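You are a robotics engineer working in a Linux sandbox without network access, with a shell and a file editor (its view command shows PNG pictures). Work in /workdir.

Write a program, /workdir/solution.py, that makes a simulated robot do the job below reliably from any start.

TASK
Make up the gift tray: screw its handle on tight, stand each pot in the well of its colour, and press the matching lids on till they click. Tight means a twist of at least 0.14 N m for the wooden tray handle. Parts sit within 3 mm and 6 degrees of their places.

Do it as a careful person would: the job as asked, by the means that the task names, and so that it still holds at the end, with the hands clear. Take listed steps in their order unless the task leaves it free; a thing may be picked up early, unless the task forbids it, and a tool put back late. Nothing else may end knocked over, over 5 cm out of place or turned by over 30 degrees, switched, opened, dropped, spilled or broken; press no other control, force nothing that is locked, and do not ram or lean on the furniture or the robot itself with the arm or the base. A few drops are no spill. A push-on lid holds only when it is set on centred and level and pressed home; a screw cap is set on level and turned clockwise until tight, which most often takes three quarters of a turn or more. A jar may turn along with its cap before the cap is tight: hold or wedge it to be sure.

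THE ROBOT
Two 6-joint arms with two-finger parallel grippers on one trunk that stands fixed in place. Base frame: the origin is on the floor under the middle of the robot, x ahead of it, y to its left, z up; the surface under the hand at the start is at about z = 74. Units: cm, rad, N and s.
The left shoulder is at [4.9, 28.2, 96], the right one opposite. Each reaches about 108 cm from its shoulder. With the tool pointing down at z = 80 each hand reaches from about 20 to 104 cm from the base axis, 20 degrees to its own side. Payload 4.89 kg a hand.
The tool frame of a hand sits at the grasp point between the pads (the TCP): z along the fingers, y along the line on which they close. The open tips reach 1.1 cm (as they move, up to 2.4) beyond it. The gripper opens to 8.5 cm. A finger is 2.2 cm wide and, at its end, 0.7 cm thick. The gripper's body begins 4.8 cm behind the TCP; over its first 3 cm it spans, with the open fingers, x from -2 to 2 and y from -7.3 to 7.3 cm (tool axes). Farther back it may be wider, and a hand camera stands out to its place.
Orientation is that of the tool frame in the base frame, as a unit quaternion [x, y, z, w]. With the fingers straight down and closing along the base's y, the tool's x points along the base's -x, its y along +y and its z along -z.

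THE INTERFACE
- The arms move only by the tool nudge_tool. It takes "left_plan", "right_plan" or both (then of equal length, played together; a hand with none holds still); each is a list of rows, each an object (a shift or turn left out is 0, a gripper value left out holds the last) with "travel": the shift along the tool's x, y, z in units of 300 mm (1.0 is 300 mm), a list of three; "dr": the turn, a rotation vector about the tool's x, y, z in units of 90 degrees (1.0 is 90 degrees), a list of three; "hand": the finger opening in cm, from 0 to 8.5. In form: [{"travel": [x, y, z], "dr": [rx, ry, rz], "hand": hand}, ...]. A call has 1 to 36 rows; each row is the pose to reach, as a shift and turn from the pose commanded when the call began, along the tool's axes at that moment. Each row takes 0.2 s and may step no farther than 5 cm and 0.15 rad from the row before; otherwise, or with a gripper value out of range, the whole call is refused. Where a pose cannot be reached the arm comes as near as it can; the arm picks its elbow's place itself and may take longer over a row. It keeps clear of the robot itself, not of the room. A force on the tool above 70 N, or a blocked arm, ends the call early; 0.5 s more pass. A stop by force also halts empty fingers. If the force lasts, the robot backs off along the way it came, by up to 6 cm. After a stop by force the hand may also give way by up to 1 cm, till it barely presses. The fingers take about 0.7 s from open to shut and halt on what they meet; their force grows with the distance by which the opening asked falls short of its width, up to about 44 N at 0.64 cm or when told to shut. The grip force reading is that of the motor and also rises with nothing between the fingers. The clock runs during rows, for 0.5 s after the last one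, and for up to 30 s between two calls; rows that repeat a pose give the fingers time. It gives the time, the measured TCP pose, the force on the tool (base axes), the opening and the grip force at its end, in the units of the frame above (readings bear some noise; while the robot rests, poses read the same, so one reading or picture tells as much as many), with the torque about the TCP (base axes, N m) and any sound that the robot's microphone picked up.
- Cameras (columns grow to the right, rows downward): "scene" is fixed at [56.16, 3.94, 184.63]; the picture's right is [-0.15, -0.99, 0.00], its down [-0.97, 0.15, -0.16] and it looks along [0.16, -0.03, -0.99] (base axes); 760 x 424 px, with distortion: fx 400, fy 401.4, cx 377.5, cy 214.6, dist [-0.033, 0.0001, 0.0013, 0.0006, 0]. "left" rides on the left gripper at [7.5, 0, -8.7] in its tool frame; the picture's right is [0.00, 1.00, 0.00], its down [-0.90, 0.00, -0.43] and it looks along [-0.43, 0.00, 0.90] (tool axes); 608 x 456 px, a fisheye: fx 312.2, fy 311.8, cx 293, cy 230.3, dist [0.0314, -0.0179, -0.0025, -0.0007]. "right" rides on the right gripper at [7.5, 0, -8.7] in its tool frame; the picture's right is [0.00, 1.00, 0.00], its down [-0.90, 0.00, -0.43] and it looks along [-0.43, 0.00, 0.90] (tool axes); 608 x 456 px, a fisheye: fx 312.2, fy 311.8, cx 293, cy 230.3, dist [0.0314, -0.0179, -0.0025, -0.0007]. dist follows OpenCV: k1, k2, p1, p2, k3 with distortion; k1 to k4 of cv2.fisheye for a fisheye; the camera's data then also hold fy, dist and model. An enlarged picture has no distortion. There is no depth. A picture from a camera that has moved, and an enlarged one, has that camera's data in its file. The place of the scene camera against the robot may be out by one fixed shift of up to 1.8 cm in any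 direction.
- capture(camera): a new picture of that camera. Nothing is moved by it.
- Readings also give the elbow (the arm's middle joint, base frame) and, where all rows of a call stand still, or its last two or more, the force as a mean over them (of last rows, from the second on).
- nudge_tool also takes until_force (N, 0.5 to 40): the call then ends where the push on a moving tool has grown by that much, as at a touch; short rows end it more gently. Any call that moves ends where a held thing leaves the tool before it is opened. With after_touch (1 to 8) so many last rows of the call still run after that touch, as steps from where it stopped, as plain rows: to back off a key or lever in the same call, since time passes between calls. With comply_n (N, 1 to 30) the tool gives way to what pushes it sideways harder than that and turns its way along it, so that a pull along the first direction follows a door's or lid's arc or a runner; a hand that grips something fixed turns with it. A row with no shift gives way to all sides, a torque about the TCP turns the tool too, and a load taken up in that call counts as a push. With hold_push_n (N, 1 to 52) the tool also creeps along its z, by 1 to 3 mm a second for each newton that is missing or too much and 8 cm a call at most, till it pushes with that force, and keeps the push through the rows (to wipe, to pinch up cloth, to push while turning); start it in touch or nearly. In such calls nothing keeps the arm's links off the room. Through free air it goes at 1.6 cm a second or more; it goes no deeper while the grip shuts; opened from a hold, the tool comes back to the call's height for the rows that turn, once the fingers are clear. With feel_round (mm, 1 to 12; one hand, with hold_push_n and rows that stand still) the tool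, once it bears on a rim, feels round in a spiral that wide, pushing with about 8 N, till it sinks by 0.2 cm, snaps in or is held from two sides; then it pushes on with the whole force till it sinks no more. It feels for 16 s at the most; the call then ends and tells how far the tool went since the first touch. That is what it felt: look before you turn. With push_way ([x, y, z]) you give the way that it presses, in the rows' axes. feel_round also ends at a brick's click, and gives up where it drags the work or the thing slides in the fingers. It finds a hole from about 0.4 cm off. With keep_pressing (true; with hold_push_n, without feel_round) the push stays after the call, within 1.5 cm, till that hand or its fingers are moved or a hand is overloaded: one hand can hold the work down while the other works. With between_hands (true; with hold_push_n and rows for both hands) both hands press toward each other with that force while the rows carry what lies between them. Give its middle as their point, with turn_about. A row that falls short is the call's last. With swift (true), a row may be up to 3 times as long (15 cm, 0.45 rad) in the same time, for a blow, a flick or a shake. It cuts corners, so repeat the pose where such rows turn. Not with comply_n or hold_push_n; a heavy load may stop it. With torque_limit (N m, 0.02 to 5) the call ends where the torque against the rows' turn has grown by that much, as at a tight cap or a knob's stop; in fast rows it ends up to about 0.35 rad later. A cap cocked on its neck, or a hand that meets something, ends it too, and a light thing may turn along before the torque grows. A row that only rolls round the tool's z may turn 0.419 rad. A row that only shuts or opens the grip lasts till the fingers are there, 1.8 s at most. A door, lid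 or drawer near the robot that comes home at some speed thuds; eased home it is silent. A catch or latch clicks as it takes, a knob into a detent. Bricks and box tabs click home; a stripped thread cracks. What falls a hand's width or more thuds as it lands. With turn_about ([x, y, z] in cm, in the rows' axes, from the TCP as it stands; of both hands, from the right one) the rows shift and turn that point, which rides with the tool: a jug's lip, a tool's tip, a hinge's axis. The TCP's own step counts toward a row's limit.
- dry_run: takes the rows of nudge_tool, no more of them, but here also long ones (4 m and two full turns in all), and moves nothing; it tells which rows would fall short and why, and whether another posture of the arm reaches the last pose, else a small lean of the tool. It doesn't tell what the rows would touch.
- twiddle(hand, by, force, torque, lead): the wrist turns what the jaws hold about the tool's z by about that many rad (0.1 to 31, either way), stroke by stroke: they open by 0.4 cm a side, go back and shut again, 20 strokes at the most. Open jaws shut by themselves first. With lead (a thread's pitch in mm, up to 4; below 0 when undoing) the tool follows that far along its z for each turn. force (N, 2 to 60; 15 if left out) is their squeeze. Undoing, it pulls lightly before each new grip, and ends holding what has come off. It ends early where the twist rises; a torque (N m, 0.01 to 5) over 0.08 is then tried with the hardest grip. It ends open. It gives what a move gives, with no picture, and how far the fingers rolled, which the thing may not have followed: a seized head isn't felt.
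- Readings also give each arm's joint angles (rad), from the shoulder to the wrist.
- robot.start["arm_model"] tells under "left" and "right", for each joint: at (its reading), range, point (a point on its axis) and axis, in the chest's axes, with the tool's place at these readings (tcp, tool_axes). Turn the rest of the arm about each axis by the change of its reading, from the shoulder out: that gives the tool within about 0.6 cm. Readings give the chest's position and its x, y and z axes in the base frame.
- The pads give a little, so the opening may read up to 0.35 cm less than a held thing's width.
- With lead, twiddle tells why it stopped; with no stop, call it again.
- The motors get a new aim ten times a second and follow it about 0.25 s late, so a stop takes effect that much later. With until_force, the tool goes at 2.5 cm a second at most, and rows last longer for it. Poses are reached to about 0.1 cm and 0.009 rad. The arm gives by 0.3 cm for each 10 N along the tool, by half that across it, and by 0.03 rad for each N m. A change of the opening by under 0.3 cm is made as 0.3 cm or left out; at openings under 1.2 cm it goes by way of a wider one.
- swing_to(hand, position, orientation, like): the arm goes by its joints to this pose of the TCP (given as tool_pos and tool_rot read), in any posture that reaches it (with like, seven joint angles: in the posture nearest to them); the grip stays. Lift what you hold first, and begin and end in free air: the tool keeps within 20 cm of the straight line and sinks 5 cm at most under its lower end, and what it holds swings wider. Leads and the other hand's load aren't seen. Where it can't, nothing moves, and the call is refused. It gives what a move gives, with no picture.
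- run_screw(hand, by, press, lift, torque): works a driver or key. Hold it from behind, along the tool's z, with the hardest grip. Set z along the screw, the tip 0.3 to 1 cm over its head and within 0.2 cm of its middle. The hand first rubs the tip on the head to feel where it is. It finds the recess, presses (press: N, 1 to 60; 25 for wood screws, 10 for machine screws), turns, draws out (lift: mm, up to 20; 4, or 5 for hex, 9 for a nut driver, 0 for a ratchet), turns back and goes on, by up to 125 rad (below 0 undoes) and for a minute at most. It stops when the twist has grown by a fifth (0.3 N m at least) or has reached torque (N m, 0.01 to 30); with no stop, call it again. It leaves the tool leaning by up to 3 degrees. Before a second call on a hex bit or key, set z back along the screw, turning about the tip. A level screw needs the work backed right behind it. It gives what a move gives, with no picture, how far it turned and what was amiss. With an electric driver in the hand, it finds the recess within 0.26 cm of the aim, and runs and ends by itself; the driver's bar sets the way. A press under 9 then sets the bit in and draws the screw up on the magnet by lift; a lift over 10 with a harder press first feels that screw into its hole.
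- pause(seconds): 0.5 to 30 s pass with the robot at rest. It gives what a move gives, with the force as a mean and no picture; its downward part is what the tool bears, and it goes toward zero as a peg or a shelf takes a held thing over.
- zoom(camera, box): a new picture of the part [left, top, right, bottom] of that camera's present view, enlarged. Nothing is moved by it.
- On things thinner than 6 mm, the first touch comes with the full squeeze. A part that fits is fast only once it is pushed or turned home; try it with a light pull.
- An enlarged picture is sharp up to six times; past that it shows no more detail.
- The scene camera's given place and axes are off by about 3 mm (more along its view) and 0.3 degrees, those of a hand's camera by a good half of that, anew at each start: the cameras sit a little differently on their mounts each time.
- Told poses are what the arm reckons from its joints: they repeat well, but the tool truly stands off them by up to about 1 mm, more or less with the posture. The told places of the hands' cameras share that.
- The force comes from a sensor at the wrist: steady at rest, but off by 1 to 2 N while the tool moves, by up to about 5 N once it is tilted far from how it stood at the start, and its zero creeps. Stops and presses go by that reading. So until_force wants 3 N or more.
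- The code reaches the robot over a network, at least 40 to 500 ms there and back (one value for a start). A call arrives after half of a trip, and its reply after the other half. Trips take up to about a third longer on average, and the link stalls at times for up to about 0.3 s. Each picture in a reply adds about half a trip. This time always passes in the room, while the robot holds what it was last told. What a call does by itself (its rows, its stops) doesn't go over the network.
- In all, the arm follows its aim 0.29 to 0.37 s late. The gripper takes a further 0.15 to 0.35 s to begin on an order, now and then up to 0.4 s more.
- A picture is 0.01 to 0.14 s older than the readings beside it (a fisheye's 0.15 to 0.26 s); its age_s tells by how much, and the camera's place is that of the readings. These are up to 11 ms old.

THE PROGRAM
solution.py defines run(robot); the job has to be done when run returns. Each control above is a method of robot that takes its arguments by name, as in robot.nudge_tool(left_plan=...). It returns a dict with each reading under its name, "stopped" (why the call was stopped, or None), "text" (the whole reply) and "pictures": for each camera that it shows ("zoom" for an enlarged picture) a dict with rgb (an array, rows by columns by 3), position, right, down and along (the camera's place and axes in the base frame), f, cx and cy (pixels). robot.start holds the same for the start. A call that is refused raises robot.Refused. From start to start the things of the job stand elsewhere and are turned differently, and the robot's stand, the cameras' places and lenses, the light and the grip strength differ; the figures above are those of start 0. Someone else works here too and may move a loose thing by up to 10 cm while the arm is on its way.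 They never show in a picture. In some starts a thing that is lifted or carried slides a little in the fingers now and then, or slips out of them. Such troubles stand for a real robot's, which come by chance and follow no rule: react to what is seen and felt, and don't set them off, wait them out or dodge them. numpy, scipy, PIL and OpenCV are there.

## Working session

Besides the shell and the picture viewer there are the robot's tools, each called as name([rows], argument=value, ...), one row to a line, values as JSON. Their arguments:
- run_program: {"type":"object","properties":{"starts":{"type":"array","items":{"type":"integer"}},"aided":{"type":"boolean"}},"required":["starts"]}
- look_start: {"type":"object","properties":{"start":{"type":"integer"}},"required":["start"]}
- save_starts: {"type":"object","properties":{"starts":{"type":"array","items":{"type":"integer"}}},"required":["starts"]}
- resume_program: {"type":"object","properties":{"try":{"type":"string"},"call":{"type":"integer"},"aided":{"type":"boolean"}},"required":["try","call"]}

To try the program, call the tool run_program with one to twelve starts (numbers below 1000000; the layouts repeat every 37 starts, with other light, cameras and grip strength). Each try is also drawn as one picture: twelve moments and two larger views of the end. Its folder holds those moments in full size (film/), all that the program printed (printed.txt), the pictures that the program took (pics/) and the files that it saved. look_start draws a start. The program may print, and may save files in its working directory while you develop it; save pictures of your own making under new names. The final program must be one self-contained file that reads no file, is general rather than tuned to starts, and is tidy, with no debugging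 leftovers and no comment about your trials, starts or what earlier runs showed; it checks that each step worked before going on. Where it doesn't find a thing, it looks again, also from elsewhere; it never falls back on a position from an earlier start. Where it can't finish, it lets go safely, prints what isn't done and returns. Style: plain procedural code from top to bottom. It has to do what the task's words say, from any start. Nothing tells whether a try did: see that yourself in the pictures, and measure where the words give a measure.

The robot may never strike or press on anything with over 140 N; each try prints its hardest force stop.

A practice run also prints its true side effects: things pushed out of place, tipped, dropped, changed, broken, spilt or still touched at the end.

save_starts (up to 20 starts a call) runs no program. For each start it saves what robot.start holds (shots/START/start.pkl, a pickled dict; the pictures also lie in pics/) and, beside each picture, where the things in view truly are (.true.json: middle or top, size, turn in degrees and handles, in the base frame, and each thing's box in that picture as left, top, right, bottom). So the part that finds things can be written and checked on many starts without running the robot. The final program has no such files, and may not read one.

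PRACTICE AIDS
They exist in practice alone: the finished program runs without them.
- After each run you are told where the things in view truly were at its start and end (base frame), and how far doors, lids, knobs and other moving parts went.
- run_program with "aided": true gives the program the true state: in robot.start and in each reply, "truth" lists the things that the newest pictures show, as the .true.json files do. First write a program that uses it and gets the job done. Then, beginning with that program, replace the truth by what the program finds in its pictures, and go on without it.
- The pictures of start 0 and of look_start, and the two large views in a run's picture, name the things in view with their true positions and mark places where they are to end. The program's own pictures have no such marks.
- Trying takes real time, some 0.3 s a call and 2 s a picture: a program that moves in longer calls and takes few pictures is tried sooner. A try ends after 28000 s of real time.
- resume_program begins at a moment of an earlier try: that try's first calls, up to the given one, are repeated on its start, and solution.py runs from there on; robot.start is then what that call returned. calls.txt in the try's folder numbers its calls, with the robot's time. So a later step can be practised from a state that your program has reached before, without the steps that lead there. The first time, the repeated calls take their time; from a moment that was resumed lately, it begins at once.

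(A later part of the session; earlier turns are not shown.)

```bash
cd /workdir && cat src/5_job.py
```

```text
# ---------------------------------------------------------------- planning

def fingertip(tilt, gap=0):
    """The pose of a hand whose lowest edge rests on the origin."""
    return DOWN @ turn(Y, tilt) @ shift([1.1 * np.sign(tilt), 0, -finger_reach(gap)])


def grasps(kind, last):
    """Tool poses in a part's own frame, each with a cost. Only some suit the last move, that to its seat."""
    def grasp(height, tilt, bite, roll=0.0):
        return (shift(height * Z) @ DOWN @ turn(Y, np.radians(tilt)) @ turn(Z, roll)
                @ shift((bite - finger_reach(WIDTH[kind])) * Z))

    if kind == 'handle':
        tilts = (-55, -45, -65) if last else (-90, -70, -110, -55, 110, 125, 135, -45, 90, 70, 55, 45)
        options = [(grasp(8.55, tilt, bite), 0.1 * rank + 2 * (bite < 0.5))
                   for rank, tilt in enumerate(tilts) for bite in (0.85, 0.3)]
        return options + [(grasp(0.85, tilt, 0.8), 4) for tilt in (-110, -90, -70, 70, 90, 110) if not last]
    tilts = (0, 8, -8, 15, -15, 22, -22, 30)
    if kind == 'pot':
        options = [(grasp(3.3, tilt, 1.25), max(tilt / 38, -tilt / 19)) for tilt in tilts]
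        if not last:
            options += [(grasp(height, tilt, bite), cost) for tilt in range(-135, 136, 15)
                        for height, bite, cost in ((2.6, 1.1, 1), (3.4, 0.5, 2.5))]
            options += [(grasp(2.12, 90, 1.0, roll), 4) for roll in (np.pi / 2, -np.pi / 2)]
        return options
    options = []
    for tilt in np.radians(tilts if last else tilts + (45, -45, 56, 60, 64)):
        slope = abs(np.sin(tilt))
        corner = np.sign(tilt) * (1.1 - 0.8 * slope - slope ** 2)
        options.append((shift([corner, 0, 0.17]) @ fingertip(tilt, WIDTH[kind]), max(1.5 * tilt, -3 * tilt)))
    return options + [(shift(LENGTH[kind] * Z) @ DOWN @ pose, cost) for pose, cost in options if not last]


def ways_to_take(part, source, last):
    """The ways to take hold of a part in this pose, the cheapest first: the cost, the hand and the grasp."""
    ways = []
    for side, (grasp, cost) in itertools.product(SIDES, grasps(part[0], last)):
        room_cost, spin = best_pose(side, source @ SPINS @ grasp, OPENING[part[0]], [part])
        ways.append((cost + room_cost, side, SPINS[spin] @ grasp))
    return sorted((way for way in ways if way[0] < np.inf), key=lambda way: way[0])


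def best_way(part, ways, target):
    """Of these ways to take a part, the cheapest that also serves to put it down in the target pose."""
    best = np.inf, None, None
    for cost, side, grasp in ways:
        if cost < best[0]:
            cost += best_pose(side, target @ SPINS @ grasp, OPENING[part[0]], [part])[0]
            best = min(best, (cost, side, grasp), key=lambda way: way[0])
    return best


def way_to_seat(part, source):
    return best_way(part, ways_to_take(part, source, True), seat(part))


def free_spots(part, stances):
    """Poses on the bare table for a part to wait in, the roomiest and handiest first."""
    grid = shift(place(things['table']) + [(x, y, 0) for x in np.arange(4, 40, 3) for y in np.arange(-39, 40, 3)])
    poses = (grid[:, None] @ stances).reshape(-1, 4, 4)
    inside = room_on_table(placed(poses, OUTLINE[part[0]])).min(1)
    room = clearances(shift(-7 * Z) @ poses, OUTLINE[part[0]], [part])[:, 2:].min(1)
    reach = np.max([np.linalg.norm(place(poses) - arm_base(side), axis=1) for side in SIDES], 0)
    order = np.argsort(np.maximum(reach - 85, 0) / 5 + apart(poses, things[part]) / 30
                       - np.minimum(room, 5) - np.minimum(inside, 7) / 2)
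    return poses[order[(room[order] > 1.2) & (inside[order] > 3)]][:60 * len(stances)]


def plan_relay(part):
    """A way to a spot on the table where the part lies better: the cost, the hand, the grasp and the spot."""
    ways, options = ways_to_take(part, things[part], False), []
    for rank, stances in enumerate(STANCES[part[0]]):
        if options or rank and slant(stances[0]) > slant(things[part]) + 0.8:
            break
        for spot in free_spots(part, stances):
            cost, side, grasp = best_way(part, ways, spot)
            if cost < np.inf:
                cost += 50 if rank else way_to_seat(part, spot)[0]
            if cost < np.inf:
                options.append((cost, side, grasp, spot))
            if len(options) == 12:
                break
    return min(options, key=lambda option: option[0], default=(np.inf, None, None, None))


def next_part(failures):
    """The part whose turn it is. One that its neighbours would hem in goes ahead, one that keeps failing waits."""
    waiting = [part for part in PARTS if part not in done]
    waiting = [part for part in waiting if part[0] == waiting[0][0]]
    known = dict(things)
    things.update({part: seat(part) for part in waiting})
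    costs = {part: min([np.inf] + [way[0] for way in ways_to_take(part, seat(part), True)]) for part in waiting}
    things.update(known)
    return min(waiting, key=lambda part: (failures[part] // 3, -max(costs[part], 4.5)))


# ---------------------------------------------------------------- handling

def pick_up(side, part, grasp):
    kind = part[0]
    park(other(side))
    travel(side, things[part] @ grasp)
    set_fingers(side, OPENING[kind])
    see_part(side, look(side, whole(part)), part, 1.8)
    goal = things[part] @ grasp
    follow(side, [shift((place(tool(side))[2] - place(goal)[2]) * Z) @ goal])
    if (lower(side, goal, 0, 0.4) or 0) > 0.3:
        raise RuntimeError('the fingers met something above the %s %s' % part[::-1])
    see_part(side, look(side, whole(part)), part, 0.6)
    if apart(things[part] @ grasp, tool(side)) > 0.15:
        follow(side, [things[part] @ grasp], touch=4)
    by_its_ends = abs(grasp[2, 1]) > 0.5
    set_fingers(side, SQUEEZE[kind] - 0.35 * by_its_ends)
    if not holds(side, kind):
        raise RuntimeError('the fingers missed the %s %s' % part[::-1])
    held = np.linalg.inv(tool(side)) @ things[part]
    loads[side] = part, shift(-middle_of(kind, held)[1] * Y) @ held
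    seated.discard(part)


def target_of(part):
    if part[0] == 'lid':
        return things['pot', part[1]] @ shift((SEAT_HEIGHT['lid'] - SEAT_HEIGHT['pot']) * Z)
    return seat(part)


def pose_to_put(side, target):
    """The tool pose that puts the held part into the target pose, or None where the hand has no room."""
    part, held = loads[side]
    poses = target @ SPINS @ np.linalg.inv(held)
    cost, spin = best_pose(side, poses, OPENING[part[0]], [part])
    return poses[spin] if cost < np.inf else None


def let_go(side):
    part = unload(side)
    set_fingers(side, OPENING[part[0]])
    if part == HANDLE:
        follow(side, [tool(side) @ shift(-4 * Z)])


def lay_down(side, spots):
    """Puts the held part on the first of these spots that leaves the hand room, or else right below."""
    goals = (pose_to_put(side, spot) for spot in spots)
    goal = next((goal for goal in goals if goal is not None), None)
    if goal is None:
        goal = shift((TABLE_TOP - whole(*in_hand(side)[0])[..., 2].min()) * Z) @ tool(side)
    travel(side, shift(CARRY_HEIGHT * Z) @ goal)
    lower(side, goal, 1.2, place(tool(side))[2] - place(goal)[2])
    let_go(side)


def pose_to_seat(side):
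    goal = pose_to_put(side, target_of(loads[side][0]))
    if goal is None:
        raise RuntimeError('there is no room to set down the %s %s' % loads[side][0][::-1])
    return goal


def set_down(side):
    """Sets the held part on its seat, and lets go once it has sunk all the way."""
    part = loads[side][0]
    kind = part[0]
    for ahead, aside in ((0, 0), (0.15, 0), (-0.15, 0), (0, 0.15), (0, -0.15), (0.3, 0), (-0.3, 0)):
        goal = pose_to_seat(side)
        if kind == 'lid':
            travel(side, goal @ shift([-3.5, 0, -2.6]))
            picture = look(side, whole(*in_hand(side)[0]), whole(('pot', part[1])))
            see_load(side, picture)
            see_part(side, picture, ('pot', part[1]), 0.9)
        else:
            travel(side, shift(HOVER[kind] * Z) @ goal)
            picture = look(side, whole(*in_hand(side)[0]), whole(part, seat(part))[0], placed(things['tray'], DOTS))
            see_load(side, picture)
            see_tray(side, picture)
        goal = pose_to_seat(side)
        goal = shift(ahead * np.cross(Z, goal[:3, 1]) + aside * goal[:3, 1]) @ goal
        travel(side, shift(HOVER[kind] * Z) @ goal)
        height = lower(side, goal, 0.8, 1.8)
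        if height is None or height > (0.7 if part == HANDLE else 0.45):
            continue
        if part == HANDLE:
            see_load(side, look(side, whole(*in_hand(side)[0])))
        if part != HANDLE or apart(in_hand(side)[0][1], seat(part)) < 1:
            let_go(side)
            return
    raise RuntimeError('the %s %s does not go down into its place' % part[::-1])


def check_seat(side, part):
    """Looks whether a part that was let go sits in its place."""
    target = target_of(part)
    travel(side, tool(side))
    picture = look(side, whole(part, target))
    pose, score = match(picture, LOOKS[part[0]], target, level(0.9) + [(Z, 0.3)])
    things[part] = shift((place(pose) - place(target)) * [1, 1, 0]) @ target
    if score < 0.28 or apart(pose, target) > (0.7 if part == HANDLE else 0.35):
        raise RuntimeError('the %s %s does not sit in its place' % part[::-1])
    seated.add(part)


def bring(part):
    """Takes a part to its seat, by way of spots on the table where no one grasp serves both ends."""
    if not ways_to_take(part, seat(part), True):
        raise RuntimeError('the place of the %s %s is not free' % part[::-1])
    for _ in range(5):
        plans = [(*way_to_seat(part, things[part]), None)]
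        if plans[0][0] > 6:
            plans.append(plan_relay(part))
        cost, side, grasp, spot = min(plans, key=lambda plan: plan[0])
        if cost == np.inf:
            break
        pick_up(side, part, grasp)
        if spot is None:
            set_down(side)
            check_seat(side, part)
            return
        lay_down(side, [spot])
        find_closely(part)
    raise RuntimeError('there is no way to bring the %s %s to its place' % part[::-1])


def spare_over(side, tray):
    return posture(side, tray @ shift(12.5 * Z) @ DOWN)[0]


def draw_tray_near():
    """With the shut fingers in a well, draws the tray just near enough for an upright hand to reach its middle."""
    loose = shift([middle_of(part[0], things[part]) for part in PARTS if part not in seated])
    options = []
    for side, angle, pull in itertools.product(SIDES, np.arange(8) * np.pi / 4, np.arange(1, 8, 0.25)):
        frame = things['tray'] @ turn(Z, angle)
        moved = frame @ shift(pull * X)
        if spare_over(side, moved) > SPARE_REACH + 0.4:
            options.append((pull + max(TRAY_RADIUS + 3 - apart(loose, moved).min(), 0), side, frame, pull))
    if not options:
        raise RuntimeError('the tray is out of reach')
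    _, side, frame, pull = min(options, key=lambda option: option[0])
    goal = frame @ shift([WELL_RING, 0, -0.8]) @ turn(Z, np.pi) @ fingertip(0)
    park(other(side))
    set_fingers(side, 0)
    travel(side, goal)
    if lower(side, goal, 0, 1.2) is not None:
        raise RuntimeError('the fingers met something above the well')
    follow(side, goal @ shift(np.outer(np.linspace(0, 0.9 + pull, 20), X)))
    follow(side, [shift(5 * Z) @ tool(side)])


def screw_tight():
    """One hand holds the tray down by its rim while the other screws the handle home."""
    rim = things['tray'] @ turn(Z, np.radians(np.arange(22.5, 360, 45))) @ shift(11.3 * X) @ turn(Z, np.pi)
    over_knob = shift(9.5 * Z) @ SPINS @ DOWN
    options = []
    for side in SIDES:
        fingertips = rim[(rim[:, 1, 3] - things['tray'][1, 3]) * SIDES[side] < -3] @ fingertip(np.radians(-30))
        hold_cost, k = best_pose(other(side), shift(0.5 * Z) @ fingertips, 0)
        cost, spin = best_pose(side, things['tray'] @ over_knob, OPENING['handle'], [HANDLE])
        options.append((cost + hold_cost / 4, side, fingertips[k], over_knob[spin]))
    cost, side, hold, grasp = min(options, key=lambda option: option[0])
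    if cost == np.inf:
        raise RuntimeError('the handle is out of reach')
    holder = other(side)
    park(side)
    set_fingers(holder, 0)
    travel(holder, hold)
    height = lower(holder, hold, 0.8, 0.8)
    if height is None or height > 0.6:
        raise RuntimeError('the rim of the tray is not where it was')
    press(holder, 20)
    set_fingers(side, OPENING['handle'] + 0.6)
    travel(side, shift(4.5 * Z) @ things['tray'] @ grasp)
    see_tray(side, look(side, placed(things['tray'], TRAY_NEAR)))
    goal = things['tray'] @ grasp
    follow(side, [shift(4.5 * Z) @ goal])
    if lower(side, goal, 0, 0.2) is not None:
        raise RuntimeError('the fingers met something above the handle')
    stops = 0
    for _ in range(8):
        reply = act('twiddle', hand=side, by=12, force=15, torque=0.25, lead=0.8)
        stops = stops + 1 if 'torque asked' in str(reply['stopped']) else 0
        if stops == 2:
            break
    set_fingers(side, OPENING['handle'] + 0.6)
    follow(side, [shift(5 * Z) @ tool(side)])
    park(side)
    follow(holder, [shift(5 * Z) @ tool(holder)])
    if stops < 2:
        seated.discard(HANDLE)
        raise RuntimeError('the handle does not get tight')


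def press_home(part):
    """Presses on the middle of a lid with the shut fingers, harder and harder, until it clicks."""
    top = things[part] @ shift(LENGTH['lid'] * Z)
    options = []
    for side, tilt in itertools.product(SIDES, np.radians((0, 10, -10, 20, -20, 30))):
        poses = top @ SPINS @ fingertip(tilt)
        cost, spin = best_pose(side, poses, 0, [part, ('pot', part[1])])
        options.append((cost + 2 * abs(tilt) + apart(tool(side), top) / 10, side, poses[spin]))
    cost, side, goal = min(options, key=lambda option: option[0])
    if cost == np.inf:
        raise RuntimeError('the %s lid is out of reach' % part[1])
    park(other(side))
    set_fingers(side, 0)
    travel(side, goal)
    height = lower(side, goal, 0.8, 0.6)
    for force in (12, 20, 30, 40, 52):
        if part not in done and height is not None and height < 0.6:
            press(side, force)
    follow(side, [shift(3 * Z) @ tool(side)])
    if part not in done:
        seated.discard(part)
        raise RuntimeError('the %s lid does not click' % part[1])


def fit_part(part):
    if part not in seated:
        bring(part)
    if part == HANDLE:
        screw_tight()
    elif part[0] == 'lid' and part not in done:
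        press_home(part)
    done.add(part)


def clear_hands():
    """Puts down whatever is still held, opens the fingers and takes both arms away."""
    for side in SIDES:
        if side in loads:
            part = loads[side][0]
            lay_down(side, np.vstack([free_spots(part, stances) for stances in STANCES[part[0]]]))
        if finger_gap(side) < OPENING['pot'] - 0.3:
            set_fingers(side, OPENING['pot'])
        park(side)


def take_stock(doubtful):
    """Finds everything anew, and looks closely at the parts that may not lie as they seem to from afar."""
    clear_hands()
    survey()
    for part in PARTS:
        if part not in things or part in doubtful - seated:
            find_closely(part)
    if apart(things[HANDLE], seat(HANDLE)) < 0.7 and slant(things[HANDLE]) < 0.3:
        things[HANDLE] = seat(HANDLE)
        seated.add(HANDLE)


def run(robot):
    for record in (state, things, loads, seated, done):
        record.clear()
    state.update(robot=robot, reading=robot.start, part=HANDLE, asked={}, before={}, hints={}, tints={},
                 random=np.random.default_rng(0), offset={side: ORIGIN for side in SIDES},
                 error={side: np.eye(4) for side in SIDES},
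                 lens={side: posed(robot.start['pictures'][side]) for side in SIDES})
    for side in SIDES:
        state['lens'][side]['mount'] = np.linalg.inv(tool(side)) @ state['lens'][side]['pose']

    troubles = RuntimeError, LookupError, ValueError, robot.Refused
    failures, stock_taken = Counter(), False
    while len(done) < len(PARTS) and failures.total() < 30 and max(failures.values(), default=0) < 10:
        try:
            if not stock_taken:
                take_stock({HANDLE, *failures})
                stock_taken = True
            if HANDLE not in done and max(spare_over(side, things['tray']) for side in SIDES) < SPARE_REACH:
                draw_tray_near()
                take_stock({HANDLE})
            state['part'] = next_part(failures)
            fit_part(state['part'])
        except troubles as trouble:
            print('Trouble:', trouble)
            failures[state['part']] += 3 if isinstance(trouble, LookupError) else 1
            stock_taken = False

    for _ in range(3):
        try:
            clear_hands()
            break
        except troubles as trouble:
            print('Trouble while letting go:', trouble)
    undone = ['%s %s' % part[::-1] for part in PARTS if part not in done]
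    print('Not done: ' + ', '.join(undone) if undone else 'The gift tray is made up.')
```

```bash
cd /workdir && ls runs/036_start126 | grep -E '^m0(4[6-9]|5[0-7]).*jpg'; ls runs/036_start126/pics | tail -150 | head -80; cat runs/036_start126/printed.txt | tail -30; cat dev/debug.py | head -80
```

```text
m0467_250_find_parts.jpg
m0467_252_find_parts.jpg
m0467_270_find_parts.jpg
m0470_248_find_parts.jpg
m0470_249_find_parts.jpg
m0471_251_find_parts.jpg
m0471_253_find_parts.jpg
m0471_254_find_parts.jpg
m0471_274_find_parts.jpg
m0481_258_find_parts.jpg
m0481_263_find_parts.jpg
m0481_268_find_parts.jpg
m0481_269_find_parts.jpg
m0481_272_find_parts.jpg
m0481_275_find_parts.jpg
m0484_257_find_parts.jpg
m0484_259_find_parts.jpg
m0484_261_find_parts.jpg
m0484_262_find_parts.jpg
m0484_264_find_parts.jpg
m0484_266_find_parts.jpg
m0484_271_find_parts.jpg
m0484_273_find_parts.jpg
m0485_256_find_parts.jpg
m0485_260_find_parts.jpg
m0485_265_find_parts.jpg
m0485_267_find_parts.jpg
m0488_255_find_parts.jpg
m0488_276_find_parts.jpg
m0504_277_see_part.jpg
m0507_278_see_part.jpg
m0530_279_see_part.jpg
m0533_280_see_part.jpg
m0537_281_see_load.jpg
m0537_282_see_load.jpg
m0537_283_see_load.jpg
m0537_284_see_tray.jpg
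m0541_285_see_load.jpg
m0541_286_see_load.jpg
m0541_287_see_load.jpg
m0544_288_check_seat.jpg
m0552_289_see_part.jpg
m0555_290_see_part.jpg
m0573_292_find_parts.jpg
m0573_294_find_parts.jpg
m0575_293_find_parts.jpg
m0576_291_find_parts.jpg
m0576_295_find_parts.jpg
m0576_297_find_parts.jpg
m0576_316_find_parts.jpg
m0576_317_find_parts.jpg
m0579_298_find_parts.jpg
406_zoom.json
406_zoom.png
407_zoom.json
407_zoom.png
410_zoom.json
410_zoom.png
411_zoom.json
411_zoom.png
413_zoom.json
413_zoom.png
414_zoom.json
414_zoom.png
419_zoom.json
419_zoom.png
420_zoom.json
420_zoom.png
422_zoom.json
422_zoom.png
423_zoom.json
423_zoom.png
425_zoom.json
425_zoom.png
426_zoom.json
426_zoom.png
434_zoom.json
434_zoom.png
436_zoom.json
436_zoom.png
439_zoom.json
439_zoom.png
443_zoom.json
443_zoom.png
446_zoom.json
446_zoom.png
452_zoom.json
452_zoom.png
457_zoom.json
457_zoom.png
462_zoom.json
462_zoom.png
467_zoom.json
467_zoom.png
473_zoom.json
473_zoom.png
479_zoom.json
479_zoom.png
485_zoom.json
485_zoom.png
488_zoom.json
488_zoom.png
491_zoom.json
491_zoom.png
496_zoom.json
496_zoom.png
499_zoom.json
499_zoom.png
518_zoom.json
518_zoom.png
519_zoom.json
519_zoom.png
522_zoom.json
522_zoom.png
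523_zoom.json
523_zoom.png
526_zoom.json
526_zoom.png
527_zoom.json
527_zoom.png
533_zoom.json
533_zoom.png
534_zoom.json
534_zoom.png
537_zoom.json
537_zoom.png
538_zoom.json
538_zoom.png
541_zoom.json
541_zoom.png
542_zoom.json
542_zoom.png


# ======== development logging (not part of the final program)
import pickle as _pk, time as _tm, sys as _sys, traceback as _tb
_log = open('log.txt', 'w'); _n = [0, 0]; _t0 = _tm.time()
def _say(*a):
    print(*a, file=_log); _log.flush()
def _fmt(p):
    return '%s z%s' % (np.round(place(p), 2).tolist(), np.round(p[:3, 2], 3).tolist())
_act = act
def act(control, **k):
    r = _act(control, **k); _n[0] += 1
    side = k.get('hand') or k.get('camera') or ('left' if 'left_plan' in k else 'right')
    if control in ('zoom', 'capture'):
        pic = list(r['pictures'].values())[0]; pic['n'] = _n[0]
        if 'truth' in r: pic['truth'] = r['truth']
        return r
    who = [f.name for f in _tb.extract_stack()[-6:-1] if f.name != 'nudge']
    _say('  #%d' % _n[0], r['time_s'], '/'.join(who[-3:]), side, r[side + '_tool_pos'], 'F', r[side + '_contact_force'], 'gap', r[side + '_finger_gap'], r[side + '_gripper_force'],
         r.get('heard', ''), r.get('fingers rolled', ''), (r['stopped'] or '')[:110], *['SHORT ' + str(v)[:140] for k, v in r.items() if 'out of reach' in k])
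    return r
_match = match
def match(picture, shape, pose, *a, **k):
    t = _tm.time(); out, score = _match(picture, shape, pose, *a, **k)
    who = _sys._getframe(1).f_code.co_name
    if 'n' in picture and shape is not DOT:
        _say('  match #%d' % picture['n'], who, 'score %.2f' % score, _fmt(out), 'moved', np.round(place(out) - place(pose), 2).tolist(), '%.1fs' % (_tm.time() - t))
        im = np.ascontiguousarray((255 * (picture['rgb'][:, :, ::-1] / 255.) ** .7).astype(np.uint8))
        pts = contour(picture, shape, out)[0]
        if len(pts):
            for u in project(picture, placed(out, pts)):
                cv2.circle(im, tuple(np.round(np.clip(u, -999, 9999) * 8).astype(int).tolist()), 10, (0, 255, 255), -1, cv2.LINE_AA, 3)
        _n[1] += 1
        cv2.imwrite('m%04d_%03d_%s.jpg' % (picture['n'], _n[1], who), im)
        _pk.dump(dict(picture=dict(picture, rgb=cv2.imencode('.png', picture['rgb'])[1]), pose=pose, out=out, score=score, things=dict(things), loads=dict(loads), seated=set(seated),
                      tools={s: tool(s) for s in SIDES}), open('m%04d_%03d_%s.pk' % (picture['n'], _n[1], who), 'wb'))
    return out, score
_overlook, _survey = overlook, survey
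def overlook():
    state['_pics'] = _overlook(); return state['_pics']
def _draw_view(pictures, name, sure=()):
    view = top_view([corrected(p) for p in pictures], 75.2)
    im = (255 * (np.clip(view['rgb'][:, :, ::-1], 0, 255) / 255.) ** .7).astype(np.uint8).copy()
    for n, p in {**state['hints'], **things}.items():
        sh = {'tray': TRAY, 'table': TABLE, 'card': CARD}.get(n) if isinstance(n, str) else LOOKS[n[0]]
        pts = contour(view, sh, p)[0][::3]
        if len(pts):
            for u in project(view, placed(p, pts)): cv2.circle(im, tuple(np.round(u * 8).astype(int).tolist()), 6, (0, 255, 255), -1, cv2.LINE_AA, 3)
        if not isinstance(n, str) and n not in seated: cv2.putText(im, n[1] + '?' * (n not in sure), tuple((project(view, place(p)) + [-15, 38]).astype(int).tolist()), 0, .6, (255, 0, 255), 2)
    cv2.imwrite(name, im)
def survey():
    sure = set(); before = dict(things); n = _n[0]
    try:
        _survey(); sure = set(things)
    finally:
        pics = state.pop('_pics', None)
        if pics:
            _draw_view(pics, 'view%04d.jpg' % n, sure)
            _pk.dump(dict(pics=[dict(p, rgb=cv2.imencode('.png', p['rgb'])[1]) for p in pics], before=before, things=dict(things), seated=set(seated),
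                          state={k: v for k, v in state.items() if k in ('wells', 'tints', 'offset', 'error')}), open('view%04d.pk' % n, 'wb'))
            _say('VIEW #%d' % n, 'missing', [p for p in PARTS if p not in sure | seated])
def _wrap(name):
    f = globals()[name]
    def g(*a, **k):
        _say(name.upper(), *[x for x in a if isinstance(x, (str, tuple))], 'real %.0f' % (_tm.time() - _t0))
        try:
            return f(*a, **k)
        except Exception as e:
            if not hasattr(e, 'said'):
                e.said = 1; _say('TROUBLE #%d in' % _n[0], name, repr(e))
            raise
    globals()[name] = g
for _name in ('survey', 'calibrate', 'fit_part', 'pick_up', 'set_down', 'check_seat', 'screw_tight', 'press_home', 'clear_hands', 'lay_down', 'find_closely'):
    _wrap(_name)
_fit_part = fit_part
def fit_part(part):
    st = {k: v for k, v in state.items() if k != 'robot' and not isinstance(k, tuple)}
    st['reading'] = {k: v for k, v in st['reading'].items() if k != 'pictures'}
    st['lens'] = {k: dict(v, rgb=np.broadcast_to(np.uint8(0), v['rgb'].shape).copy()[..., :1]) for k, v in st['lens'].items()}
    import gzip; _pk.dump((st, things, seated, done), gzip.open('snap%04d_%s_%s.gz' % (_n[0], *part), 'wb'))
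```

```bash
cd /workdir && cat dev/exp13.py; grep -n -E '#(4[6-9][0-9]|5[0-7][0-9]) ' runs/036_start126/log.txt | grep -v match | cut -c1-190; cat dev/mont.py
```

```text
# ======== practice only: lay the handle far out in awkward ways and fetch it again
import os as _os
_rng = np.random.default_rng(int.from_bytes(_os.urandom(4), 'little'))
class _Stop(Exception): pass
_pick = pick_up
def pick_up(side, part, grasp):
    g = things[part] @ grasp
    _say('GRASP', _tilt(grasp), 'at %.1f' % grasp[2, 3], 'askew %.0f' % np.degrees(np.arcsin(g[2, 1])), 'dist %.0f' % apart(shift(middle_of(part[0], things[part])), shift(arm_base(side))))
    _pick(side, part, grasp)
def _far(mode):
    ways = ways_to_take(HANDLE, things[HANDLE], False)
    for _ in range(400):
        p = place(things['table']) + [_rng.uniform(28, 50), _rng.uniform(-39, -18), 0]
        out = (p - arm_base('right'))[:2]; d = np.linalg.norm(out)
        if not 95.5 < d < 101: continue
        yaw = np.arctan2(out[1], out[0]) + np.radians(_rng.uniform(172, 195) if mode else _rng.choice([90, 270]) + _rng.uniform(-14, 14))
        spot = shift(p) @ resting('handle', RESTS['handle'][0], [yaw])[0]
        if clearances(shift(-7 * Z) @ spot[None], OUTLINE['handle'], [HANDLE])[:, 2:].min() < 1.5 or room_on_table(placed(spot, OUTLINE['handle'])).min() < 3: continue
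        cost, side, grasp = best_way(HANDLE, ways, spot)
        if cost < np.inf: return side, grasp, spot
_k = [0]; _out = [False]
def fit_part(part):
    while _k[0] < 6:
        if not _out[0]:
            plan = _far(_k[0] % 3 == 1)
            if plan is None:
                _say('EXP no far spot'); cost, side, grasp, spot = plan_relay(HANDLE); pick_up(side, HANDLE, grasp); lay_down(side, [spot]); find_closely(HANDLE)
                plan = _far(_k[0] % 3 == 1)
            if plan is None:
                _k[0] += 1; continue
            _say('EXP put out', _k[0]); pick_up(plan[0], HANDLE, plan[1]); lay_down(plan[0], [plan[2]]); _out[0] = True
            take_stock({HANDLE})
        _say('EXP fetch', _k[0]); bring(HANDLE); _say('EXP fetched'); _out[0] = False; _k[0] += 1
        set_fingers('left', 8.5); set_fingers('right', 8.5)
    raise _Stop
_run2 = run
def run(robot):
    try: _run2(robot)
    except _Stop: pass
661:  #460 1143.4 park/travel/follow right [100.2, -39.32, 83.24] F [-0.5, 1.1, -0.8] gap 6.0 0.0   
662:  #461 1148.8 park/travel/follow right [38.89, -45.86, 102.11] F [-0.2, 0.2, -1.1] gap 6.0 0.0   
663:  #462 1150.0 park/travel/follow right [36.02, -45.99, 102.12] F [0.1, 0.3, -0.5] gap 6.0 0.1   
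665:  #463 1151.6 overlook/overlook/set_fingers left [36.05, 45.98, 102.19] F [-0.1, -0.5, -0.3] gap 8.52 0.1   
666:  #464 1156.6 overlook/travel/follow left [79.42, 46.44, 103.39] F [0.1, 0.0, -0.1] gap 8.52 0.0   
667:  #465 1157.8 overlook/travel/follow left [79.38, 46.59, 103.34] F [-0.2, 0.6, 0.3] gap 8.52 0.1   
668:  #468 1160.8 overlook/travel/follow left [78.7, 28.98, 102.61] F [-0.3, -0.4, -0.3] gap 8.52 0.0   
669:  #469 1162.0 overlook/travel/follow left [78.56, 29.07, 102.76] F [-0.2, 0.3, -0.1] gap 8.52 0.1   
670:  #472 1165.3 overlook/travel/follow left [78.51, 11.89, 103.04] F [1.0, 0.1, 0.1] gap 8.52 0.0   
671:  #473 1166.5 overlook/travel/follow left [78.62, 11.95, 103.14] F [0.3, 0.5, -0.2] gap 8.52 0.1   
672:  #476 1172.7 park/travel/follow left [37.88, 44.55, 102.14] F [0.5, -0.2, -0.2] gap 8.52 0.0   
673:  #477 1173.8 park/travel/follow left [35.98, 46.02, 102.13] F [0.4, 0.4, -0.2] gap 8.52 0.1   
674:  #478 1176.4 overlook/overlook/set_fingers right [36.02, -45.99, 102.12] F [-0.5, 0.8, -1.1] gap 8.48 0.0   
675:  #479 1181.6 overlook/travel/follow right [81.23, -48.85, 103.99] F [-0.2, -0.1, -0.7] gap 8.48 0.0   
676:  #482 1184.8 overlook/travel/follow right [80.31, -30.28, 104.34] F [0.1, -0.7, -1.6] gap 8.48 0.1   
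677:  #483 1186.0 overlook/travel/follow right [80.31, -30.26, 104.46] F [0.0, 0.5, -1.5] gap 8.48 0.0   
678:  #486 1189.1 overlook/travel/follow right [80.76, -13.39, 101.62] F [-0.1, 0.3, -0.2] gap 8.48 0.0   
679:  #487 1190.3 overlook/travel/follow right [80.63, -13.34, 101.64] F [0.3, 0.0, -1.3] gap 8.48 0.0   
680:  #490 1196.5 park/travel/follow right [38.07, -44.8, 101.95] F [0.8, 0.2, -2.5] gap 8.48 0.1   
681:  #491 1197.7 park/travel/follow right [36.0, -46.0, 102.06] F [0.3, 1.2, -1.4] gap 8.48 0.2   
711:VIEW #462 missing []
713:  #492 1213.8 find_closely/inspect/set_fingers right [36.01, -45.99, 102.06] F [0.4, 1.5, -1.6] gap 8.48 0.0   
714:  #493 1219.3 look_at/travel/follow right [94.92, -39.95, 95.12] F [-0.3, -0.3, -1.8] gap 8.48 0.0   
715:  #494 1220.9 look_at/travel/follow right [95.14, -39.6, 94.06] F [-0.3, -0.9, -0.9] gap 8.48 0.0   
716:  #496 1225.1 look_at/travel/follow right [102.15, -40.3, 93.75] F [0.0, 0.7, -1.7] gap 8.48 0.0   
717:  #497 1226.3 look_at/travel/follow right [102.22, -40.17, 93.7] F [-0.2, 1.3, -1.3] gap 8.48 0.1   
718:  #499 1232.1 look_at/travel/follow right [100.66, -35.85, 93.68] F [0.9, 0.3, -0.7] gap 8.48 0.1   
719:  #500 1233.7 look_at/travel/follow right [98.79, -35.29, 93.63] F [-0.3, -0.6, 0.5] gap 8.48 0.1   
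720:FOUND #501 handle score 0.50 [106.55, -38.41, 75.57] slant 89 [] 11s
726:  #502 1251.3 pick_up/travel/follow right [102.52, -38.94, 82.48] F [-1.1, 0.4, -0.1] gap 8.48 0.1   
727:  #503 1253.4 g/pick_up/set_fingers right [102.52, -38.92, 82.46] F [-0.7, 0.4, 0.3] gap 4.8 0.0   
729:  #505 1255.9 g/pick_up/follow right [102.56, -39.01, 82.47] F [-0.2, 0.5, -0.8] gap 4.8 0.1   
730:  #506 1259.2 pick_up/lower/follow right [102.61, -38.94, 77.03] F [-0.7, 0.5, -0.2] gap 4.8 0.1   
732:  #508 1262.3 g/pick_up/set_fingers right [102.6, -38.94, 77.09] F [0.0, 0.8, 0.2] gap 3.2 41.6   
734:  #509 1266.0 lay_down/travel/follow right [102.69, -38.92, 81.26] F [-0.6, 0.5, -1.7] gap 3.2 41.6   
735:  #510 1271.4 lay_down/travel/follow right [88.55, -21.9, 81.2] F [0.6, 0.9, -2.1] gap 3.2 41.4   
736:  #511 1276.8 lay_down/travel/follow right [89.63, 3.2, 81.19] F [-0.1, 1.8, -3.2] gap 3.2 40.7   
737:  #512 1281.8 lay_down/travel/follow right [70.1, 12.9, 81.19] F [-0.2, 0.8, -2.1] gap 3.2 41.3   
738:  #513 1287.1 lay_down/lower/follow right [70.13, 12.93, 77.08] F [-1.6, 2.2, 0.6] gap 3.2 41.2   
739:  #514 1288.5 lay_down/lower/follow right [70.12, 12.92, 77.08] F [-0.3, 1.5, -0.3] gap 3.2 41.3   stopped in row 3 (right hand): the force on the tool changed by as much as was asked; t
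740:  #515 1290.6 lay_down/let_go/set_fingers right [70.06, 12.82, 77.08] F [-0.2, 1.5, -1.9] gap 4.8 0.1   
741:  #516 1292.0 lay_down/let_go/follow right [70.74, 11.65, 80.78] F [0.0, 0.9, -1.9] gap 4.8 0.0   
743:  #517 1293.2 park/travel/follow right [70.73, 11.65, 83.46] F [0.2, 2.1, -1.5] gap 4.8 0.1   
744:  #518 1298.6 park/travel/follow right [44.54, -32.05, 97.2] F [0.0, 1.8, -1.1] gap 4.8 0.1   
745:  #519 1301.0 park/travel/follow right [36.05, -45.99, 102.07] F [-0.2, 1.5, -1.3] gap 4.8 0.2   
746:  #520 1302.6 find_closely/inspect/set_fingers left [35.97, 46.03, 102.14] F [0.1, 0.0, -0.1] gap 8.52 0.0   
747:  #521 1307.0 look_at/travel/follow left [70.65, 15.05, 94.15] F [-0.4, 0.3, -0.2] gap 8.52 0.0   
748:  #523 1310.9 look_at/travel/follow left [63.32, 16.18, 93.86] F [-0.7, 0.1, 0.5] gap 8.52 0.1   
749:  #525 1316.8 look_at/travel/follow left [65.61, 20.37, 93.74] F [0.1, 0.4, -0.8] gap 8.52 0.0   
750:  #526 1318.3 look_at/travel/follow left [65.89, 20.8, 93.79] F [0.2, 0.2, -1.1] gap 8.52 0.0   
751:FOUND #527 handle score 0.57 [68.11, 16.18, 75.57] slant 89 [] 11s
755:  #528 1333.3 pick_up/travel/follow left [70.28, 12.42, 82.72] F [-0.2, 0.7, 0.0] gap 8.52 0.0   
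756:  #529 1335.4 g/pick_up/set_fingers left [70.32, 12.43, 82.73] F [-0.4, 0.2, -0.1] gap 4.84 0.0   
758:  #531 1337.9 g/pick_up/follow left [70.32, 12.43, 82.73] F [-0.3, 0.5, -0.3] gap 4.84 0.1   
759:  #532 1341.4 pick_up/lower/follow left [70.42, 12.4, 76.92] F [0.1, 0.6, 0.2] gap 4.84 0.1   
761:  #534 1345.3 g/pick_up/set_fingers left [70.41, 12.4, 76.93] F [-0.1, 0.6, 0.0] gap 3.2 41.7   
763:  #535 1347.6 set_down/travel/follow left [70.38, 12.41, 81.85] F [0.2, 0.1, -0.1] gap 3.2 41.4   
764:  #536 1352.6 set_down/travel/follow left [79.82, -0.58, 89.52] F [-0.2, 0.2, -1.1] gap 3.2 42.6   
769:  #538 1356.8 set_down/travel/follow left [79.83, -0.6, 89.38] F [-0.4, 0.5, -0.8] gap 3.2 41.6   
770:  #539 1358.0 set_down/travel/follow left [79.78, -0.4, 89.36] F [-0.2, -0.2, -0.8] gap 3.2 42.2   
771:  #540 1361.7 set_down/lower/follow left [79.78, -0.41, 85.9] F [0.1, -0.5, 0.5] gap 3.2 42.1   stopped in row 13 (left hand): the force on the tool changed by as much as was asked; the 
775:  #542 1366.6 set_down/let_go/set_fingers left [79.78, -0.4, 85.88] F [0.0, -0.1, -0.3] gap 4.84 0.0   
776:  #543 1367.9 set_down/let_go/follow left [78.2, 2.44, 88.18] F [0.3, -0.2, -0.9] gap 4.84 0.1   
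780:  #545 1370.5 run/fit_part/set_fingers left [78.21, 2.46, 88.18] F [0.4, -0.3, -1.0] gap 8.52 0.0   
781:  #546 1372.7 run/fit_part/set_fingers right [36.07, -46.0, 102.07] F [-0.8, 1.2, -1.2] gap 8.48 0.1   
785:  #547 1378.2 park/travel/follow left [39.32, 42.24, 100.96] F [0.2, 0.2, -0.4] gap 8.52 0.1   
786:  #548 1379.6 park/travel/follow left [36.04, 45.97, 102.21] F [0.4, 0.5, -0.1] gap 8.52 0.0   
787:  #549 1385.0 pick_up/travel/follow right [75.94, -6.6, 87.05] F [0.6, 2.6, -2.8] gap 8.48 0.0   
788:  #550 1386.4 pick_up/travel/follow right [79.63, -2.98, 85.76] F [0.5, 3.9, -1.8] gap 8.48 0.0   
789:  #551 1388.6 g/pick_up/set_fingers right [79.63, -2.97, 85.76] F [0.2, 3.6, -1.6] gap 4.8 0.1   
791:  #553 1390.3 g/pick_up/follow right [79.88, -2.19, 85.82] F [0.0, 3.1, -2.6] gap 4.8 0.0   
792:  #554 1391.9 pick_up/lower/follow right [79.9, -2.32, 85.77] F [1.0, 3.5, -2.0] gap 4.8 0.1   
794:  #556 1395.3 g/pick_up/set_fingers right [79.9, -2.31, 85.79] F [0.7, 4.1, -1.9] gap 3.16 42.1   
796:  #557 1398.0 lay_down/travel/follow right [79.91, -2.28, 89.78] F [0.0, 3.2, -3.4] gap 3.16 41.4   
797:  #558 1403.4 lay_down/travel/follow right [92.44, -19.16, 85.73] F [-0.5, 1.2, -2.1] gap 3.16 41.4   
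798:  #559 1407.1 lay_down/travel/follow right [100.54, -32.06, 81.94] F [0.1, -0.2, 0.4] gap 3.16 41.5   
799:  #560 1408.3 lay_down/travel/follow right [100.54, -32.02, 81.64] F [-0.8, -1.0, 0.9] gap 3.16 41.6   
800:  #561 1413.7 lay_down/lower/follow right [100.58, -32.13, 77.32] F [0.5, -0.4, 0.4] gap 3.16 41.6   
801:  #562 1415.7 lay_down/lower/follow right [100.51, -32.07, 76.84] F [0.4, -0.5, 2.2] gap 3.16 41.4   stopped in row 6 (right hand): the force on the tool changed by as much as was asked;
802:  #563 1417.6 lay_down/let_go/set_fingers right [100.51, -32.07, 76.84] F [0.0, 0.0, 0.9] gap 4.8 0.0   
803:  #564 1418.8 lay_down/let_go/follow right [99.45, -29.99, 80.04] F [0.1, -0.5, 0.1] gap 4.8 0.1   
805:  #565 1420.8 g/clear_hands/set_fingers right [99.46, -29.98, 80.06] F [0.0, -0.7, 0.3] gap 6.0 0.0   
806:  #566 1421.9 park/travel/follow right [99.46, -30.01, 83.75] F [0.3, -0.4, 0.4] gap 6.0 0.2   
807:  #567 1427.3 park/travel/follow right [49.6, -42.54, 97.31] F [-0.2, 0.1, -1.1] gap 6.0 0.1   
808:  #568 1429.5 park/travel/follow right [36.04, -45.99, 102.21] F [0.8, 0.1, -1.1] gap 6.0 0.1   
809:  #569 1430.6 park/travel/follow right [35.98, -46.03, 102.02] F [0.4, 0.6, -0.5] gap 6.0 0.0   
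811:  #570 1432.2 overlook/overlook/set_fingers left [36.04, 45.98, 102.21] F [0.1, 0.3, -0.6] gap 8.52 0.1   
812:  #571 1437.4 overlook/travel/follow left [80.7, 47.62, 101.75] F [-0.3, 0.7, -1.0] gap 8.52 0.1   
813:  #574 1440.4 overlook/travel/follow left [80.73, 30.72, 104.54] F [0.5, 0.4, -0.3] gap 8.52 0.2   
814:  #577 1443.6 overlook/travel/follow left [81.1, 11.06, 103.71] F [0.3, 0.9, -0.4] gap 8.52 0.0   
854:VIEW #569 missing []
import sys,pickle,cv2,numpy as np
def load(f):
    if f.endswith('.pkl'): return pickle.load(open(f,'rb'))[0]['rgb'][:,:,::-1]
    return cv2.imread(f)
out,cols,size=sys.argv[1],int(sys.argv[2]),int(sys.argv[3])
ims=[]
for f in sys.argv[4:]:
    im=load(f);s=size/max(im.shape[:2]);im=cv2.resize(im,None,fx=s,fy=s,interpolation=cv2.INTER_AREA)
    im=np.ascontiguousarray(im);cv2.putText(im,f.split('/')[-1][:-4],(4,16),0,.5,(0,255,255),1);ims.append(im)
h=max(i.shape[0] for i in ims);w=max(i.shape[1] for i in ims)
ims=[cv2.copyMakeBorder(i,0,h-i.shape[0],0,w-i.shape[1],0) for i in ims]
while len(ims)%cols: ims.append(ims[0]*0)
cv2.imwrite(out,np.vstack([np.hstack(ims[j:j+cols]) for j in range(0,len(ims),cols)]))
```

```bash
cd /workdir && ls runs/036_start126 | grep -E 'view|snap'; ls runs/036_start126/film; cat src/4_look.py
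```

```text
view0002.jpg
view0002.pk
view0080.jpg
view0080.pk
view0157.jpg
view0157.pk
view0261.jpg
view0261.pk
view0356.jpg
view0356.pk
view0462.jpg
view0462.pk
view0569.jpg
view0569.pk
00_0s.png
01_41s.png
02_89s.png
03_166s.png
04_236s.png
05_355s.png
06_522s.png
07_733s.png
08_956s.png
09_1182s.png
10_1389s.png
11_1572s.png

# ---------------------------------------------------------------- looking

def corrected(picture):
    """The picture with the pose that its camera truly had."""
    side = picture['side']
    return dict(picture, pose=shift(state['offset'][side]) @ posed(picture)['pose'] @ state['error'][side])


def zoom(side, box):
    return corrected(dict(act('zoom', camera=side, box=[int(v) for v in box])['pictures']['zoom'], side=side))


def look(side, *clouds):
    """An enlarged picture from a hand's camera that shows all these points."""
    lens = state['lens'][side]
    pixels = project(dict(lens, pose=tool(side) @ lens['mount']), np.vstack([c.reshape(-1, 3) for c in clouds]))
    size = np.array(lens['rgb'].shape[1::-1])
    low = np.clip(pixels.min(0) - 35, 0, size - 100)
    high = np.clip(pixels.max(0) + 35, low + 100, size)
    return zoom(side, (*low, *high))


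def look_at(side, point, distance, radius, yaw, way, lean):
    """Takes a picture of all that lies round a point, with the hand turned by yaw and leaning one way."""
    outward = point - arm_base(side)
    heading = np.arctan2(outward[1], outward[0])
    leaning = turn(turn(Z, heading + way)[:3, 1], -lean)
    travel(side, shift(point) @ leaning @ turn(Z, heading + yaw) @ DOWN @ shift([-3, 0, -distance]))
    return look(side, circle(radius, point))


def whole(part, pose=None):
    return placed(things[part] if pose is None else pose, BODY[part[0]])


def overlook():
    """Pictures of the whole table from above, taken at three places with each hand."""
    pictures = []
    for side, outward in SIDES.items():
        set_fingers(side, 8.5)
        for y in (48, 30, 12):
            position = [80, outward * y, 103] + state['random'].uniform(-1.5, 1.5, 3)
            travel(side, shift(position) @ turn(Z, outward * np.pi / 2) @ DOWN)
            pictures += [zoom(side, (left, 0, left + 285, 285)) for left in (40, 260)]
        park(side)
    return pictures


def sight_dots(side, view):
    """Looks at the tray from one side, and gives the picture, the dots' pixels, which were seen and their tints."""
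    picture = look_at(side, place(things['tray']), 13, 6.5, *view)
    pose, score = match(picture, DOTS, things['tray'], level(2.8), [(Z, 0.1)], (0.3, 0.1))
    if score < 0.3:
        raise RuntimeError('the tray is not where it was')
    dots = [match(picture, DOT, pose @ shift(centre), level(0.4), steps=(0.08, 0.02, 0.005)) for centre in DOT_PLACES]
    return (picture, [project(picture, place(dot)) for dot, _ in dots], [score > 0.35 for _, score in dots],
            [colour_at(picture, dot, ORIGIN, 0.6) for dot, _ in dots])


def dot_errors(values, sightings):
    """The misfit of a camera's error (six values) and a tray's shift and turn (four values), in units of its noise."""
    dots = placed(shift(values[6:9]) @ things['tray'] @ turn(Z, values[9]), DOT_PLACES)
    errors = [values[:3] / 0.2, values[3:6] / 0.005]
    for picture, pixels, seen, _ in sightings:
        picture = dict(picture, pose=picture['pose'] @ shift(values[:3]) @ turn(values[3:6]))
        errors.append((project(picture, dots) - pixels)[seen].ravel() / pixels_per_cm(picture, things['tray']) / 0.02)
    return np.concatenate(errors)


def calibrate(side):
    """Finds from views of the tray how a hand's camera truly sits and shows colours, and which well is which."""
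    park(other(side))
    sightings = [sight_dots(side, view)
                 for view in ((0, 0, 0), (1.5, 0, 0.45), (2.4, 1.2, 0.3), (-0.8, 0, 0.3), (-2.2, -1.2, 0.3))]
    fit = least_squares(dot_errors, np.zeros(10), args=[sightings], loss='soft_l1', x_scale='jac')
    if len(fit.fun) < 50 or np.median(abs(fit.fun)) > 1.5:
        raise RuntimeError('the views of the tray do not agree')
    state['error'][side] = shift(fit.x[:3]) @ turn(fit.x[3:6])
    state['offset'][side] = -fit.x[8] * Z
    set_tray(shift([*fit.x[6:8], 0]) @ things['tray'] @ turn(Z, fit.x[9]))
    state['tints'][side] = tints = np.median([tints for *_, tints in sightings], 0)
    wells = linear_sum_assignment(colour_gap((PLAIN_TINTS - PLAIN_TINTS.mean(0))[:, None], tints - tints.mean(0)))[1]
    state['wells'] = dict(zip(COLOURS, wells))


def survey():
    """Finds the tray, the furniture and the loose parts anew. A second round looks where nothing else was found."""
    pictures = overlook()
    state['before'].update(things)
    for part in set(PARTS) - seated:
        things.pop(part, None)
    find_tray(pictures)
    find_furniture(pictures)
    for side in SIDES:
        if side not in state['tints']:
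            calibrate(side)
    pictures = [corrected(picture) for picture in pictures]
    for kind in ('pot', 'lid', 'handle') * 2:
        find_parts(pictures, kind)


def inspect(part, point):
    """Looks round a point from three sides, and gives the likeliest pose of a part there and its score."""
    side = min(SIDES, key=lambda side: np.linalg.norm(point - arm_base(side)))
    point = np.array([*point[:2], TRAY_TOP])
    park(other(side))
    set_fingers(side, 8.5)
    views = np.array([(0, 0, 0), (1.4, 0.9, 0.4), (-1.4, -0.9, 0.4)]) + state['random'].uniform(-0.3, 0.3) * (X + Y)
    pictures = [look_at(side, point, 18, 10, *view) for view in views]
    return fit_anyhow(pictures, tint_of(side, part[1]), part[0], point)


def find_closely(part):
    """Finds out how a part lies: where it is thought to be, else where it last was, else anywhere on the table."""
    kind = part[0]
    poses = things.pop(part, None), state['hints'].pop(part, None), state['before'].get(part)
    clues = [middle_of(kind, pose) for pose in poses if pose is not None]
    areas = [place(things['table']) + [x, y, 0] for x in (9, 23, 37) for y in np.linspace(-35, 35, 6)]
    areas.sort(key=lambda point: np.linalg.norm(point - (clues[-1] if clues else place(things['tray']))))
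    searched = [ORIGIN]
    for point in clues + areas:
        if apart(shift(searched), shift(point)).min() > 5:
            searched.append(point)
            pose, score = inspect(part, point)
            if score > 0.8 * NEAR_SCORE[kind] and apart(shift(middle_of(kind, pose)), shift(point)) > 4:
                pose, score = inspect(part, middle_of(kind, pose))
            if score > NEAR_SCORE[kind]:
                things[part] = pose
                return
    raise LookupError('the %s %s is nowhere to be seen' % part[::-1])


def in_hand(side):
    return [(loads[side][0], tool(side) @ loads[side][1])] if side in loads else []


def hidden_by(side, picture, parts=()):
    """The mask of the pixels that the gripper, its load and these parts cover."""
    half, tip = finger_gap(side) / 2, finger_reach(finger_gap(side))
    cuts = [(1.1, half, half + 0.6, tip - 0.1), (1.1, half, half + 1.6, tip - 3.7), (1.8, half, half + 3.2, tip - 4.9),
            (2, 1.8, 6.5, -5.6), (2, 0, 6.5, -5.7), (4, 0, 7, -8)]
    finger = np.array([[(x, y, z) for x in (-width, width) for y in (inner, outer)] for width, inner, outer, z in cuts])
    bodies = [(finger, tool(side)), (finger * [1, -1, 1], tool(side))]
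    bodies += [(BODY[part[0]], pose) for part, pose in in_hand(side) + [(part, things[part]) for part in parts]]
    return cv2.dilate(np.max([shadow(picture, *body) for body in bodies], 0), np.ones((7, 7), np.uint8))


def see_tray(side, picture):
    hidden = hidden_by(side, picture, seated)
    pose, score = match(picture, TRAY_NEAR, things['tray'], level(0.9), [(Z, 0.08)], hidden=hidden)
    if score < 0.35:
        raise RuntimeError('the tray is not where it was')
    set_tray(pose)


def see_part(side, picture, part, span):
    """Corrects the place of a part that rests at a known height. It may look a little larger or smaller."""
    kind, pose = part[0], things[part]
    shape, slanted = LOOKS[kind], np.sin(slant(pose)) > 0.4
    front, above = facing(picture, kind, middle_of(kind, pose), pose[:3, 2])
    if kind == 'pot' and (slanted or above < 0.45):
        strokes, marks = SKETCH[kind]
        shape = placed(np.linalg.inv(pose) @ front, strokes[(marks == 0) | (marks * above > 0.2)])
    sight = placed(pose, shape.mean((0, 1)))[0] - place(picture['pose'])
    fit, score = match(picture, shape, pose, level(span) + [(sight / np.linalg.norm(sight), 0.15)],
                       [(Z, 0.15)] * int(slanted), hidden=hidden_by(side, picture))
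    if score < (0.17 if slanted else 0.26):
        raise RuntimeError('the %s %s is not where it was' % part[::-1])
    things[part] = shift(sight / sight[2] * (place(pose) - place(fit))[2]) @ fit


def see_load(side, picture):
    """Corrects the pose of a held part if it has clearly slid or swung between the fingers."""
    part, held = loads[side]
    hand, shape = tool(side), LOOKS[part[0]]
    x, y, z = hand[:3, :3].T
    if part[0] == 'pot':
        squeezed = held[1, :3]
        shape = shape - (1 - (finger_gap(side) + 0.08) / 4.74) * np.multiply.outer(shape @ squeezed, squeezed)
    span, swing = (2.0, 0.55) if part == HANDLE else (1.1, 0.3)
    sliding = [(x, span), (y, 0.1), (z, span)]
    fits = [match(picture, shape, hand @ held, [(x, 0.05), (y, 0.1)], steps=(0.05, 0.015)),
            match(picture, shape, hand @ held, sliding),
            match(picture, shape, hand @ held, sliding, [(y, swing)])]
    pose, score = fits[np.argmax([score - doubt for (_, score), doubt in zip(fits, (0, 0.09, 0.17))])]
    if score < 0.22:
        raise RuntimeError('the %s %s is not seen between the fingers' % part[::-1])
    loads[side] = part, np.linalg.inv(hand) @ pose
```

```bash
cd /workdir/runs/036_start126 && python ../../dev/mont.py /workdir/tmp_a.jpg 2 900 view0462.jpg view0569.jpg && python ../../dev/mont.py /workdir/tmp_b.jpg 3 600 f0527_handle.jpg m0530_279_see_part.jpg m0533_280_see_part.jpg film/09_1182s.png film/10_1389s.png film/11_1572s.png
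```

```text
(no output)
```

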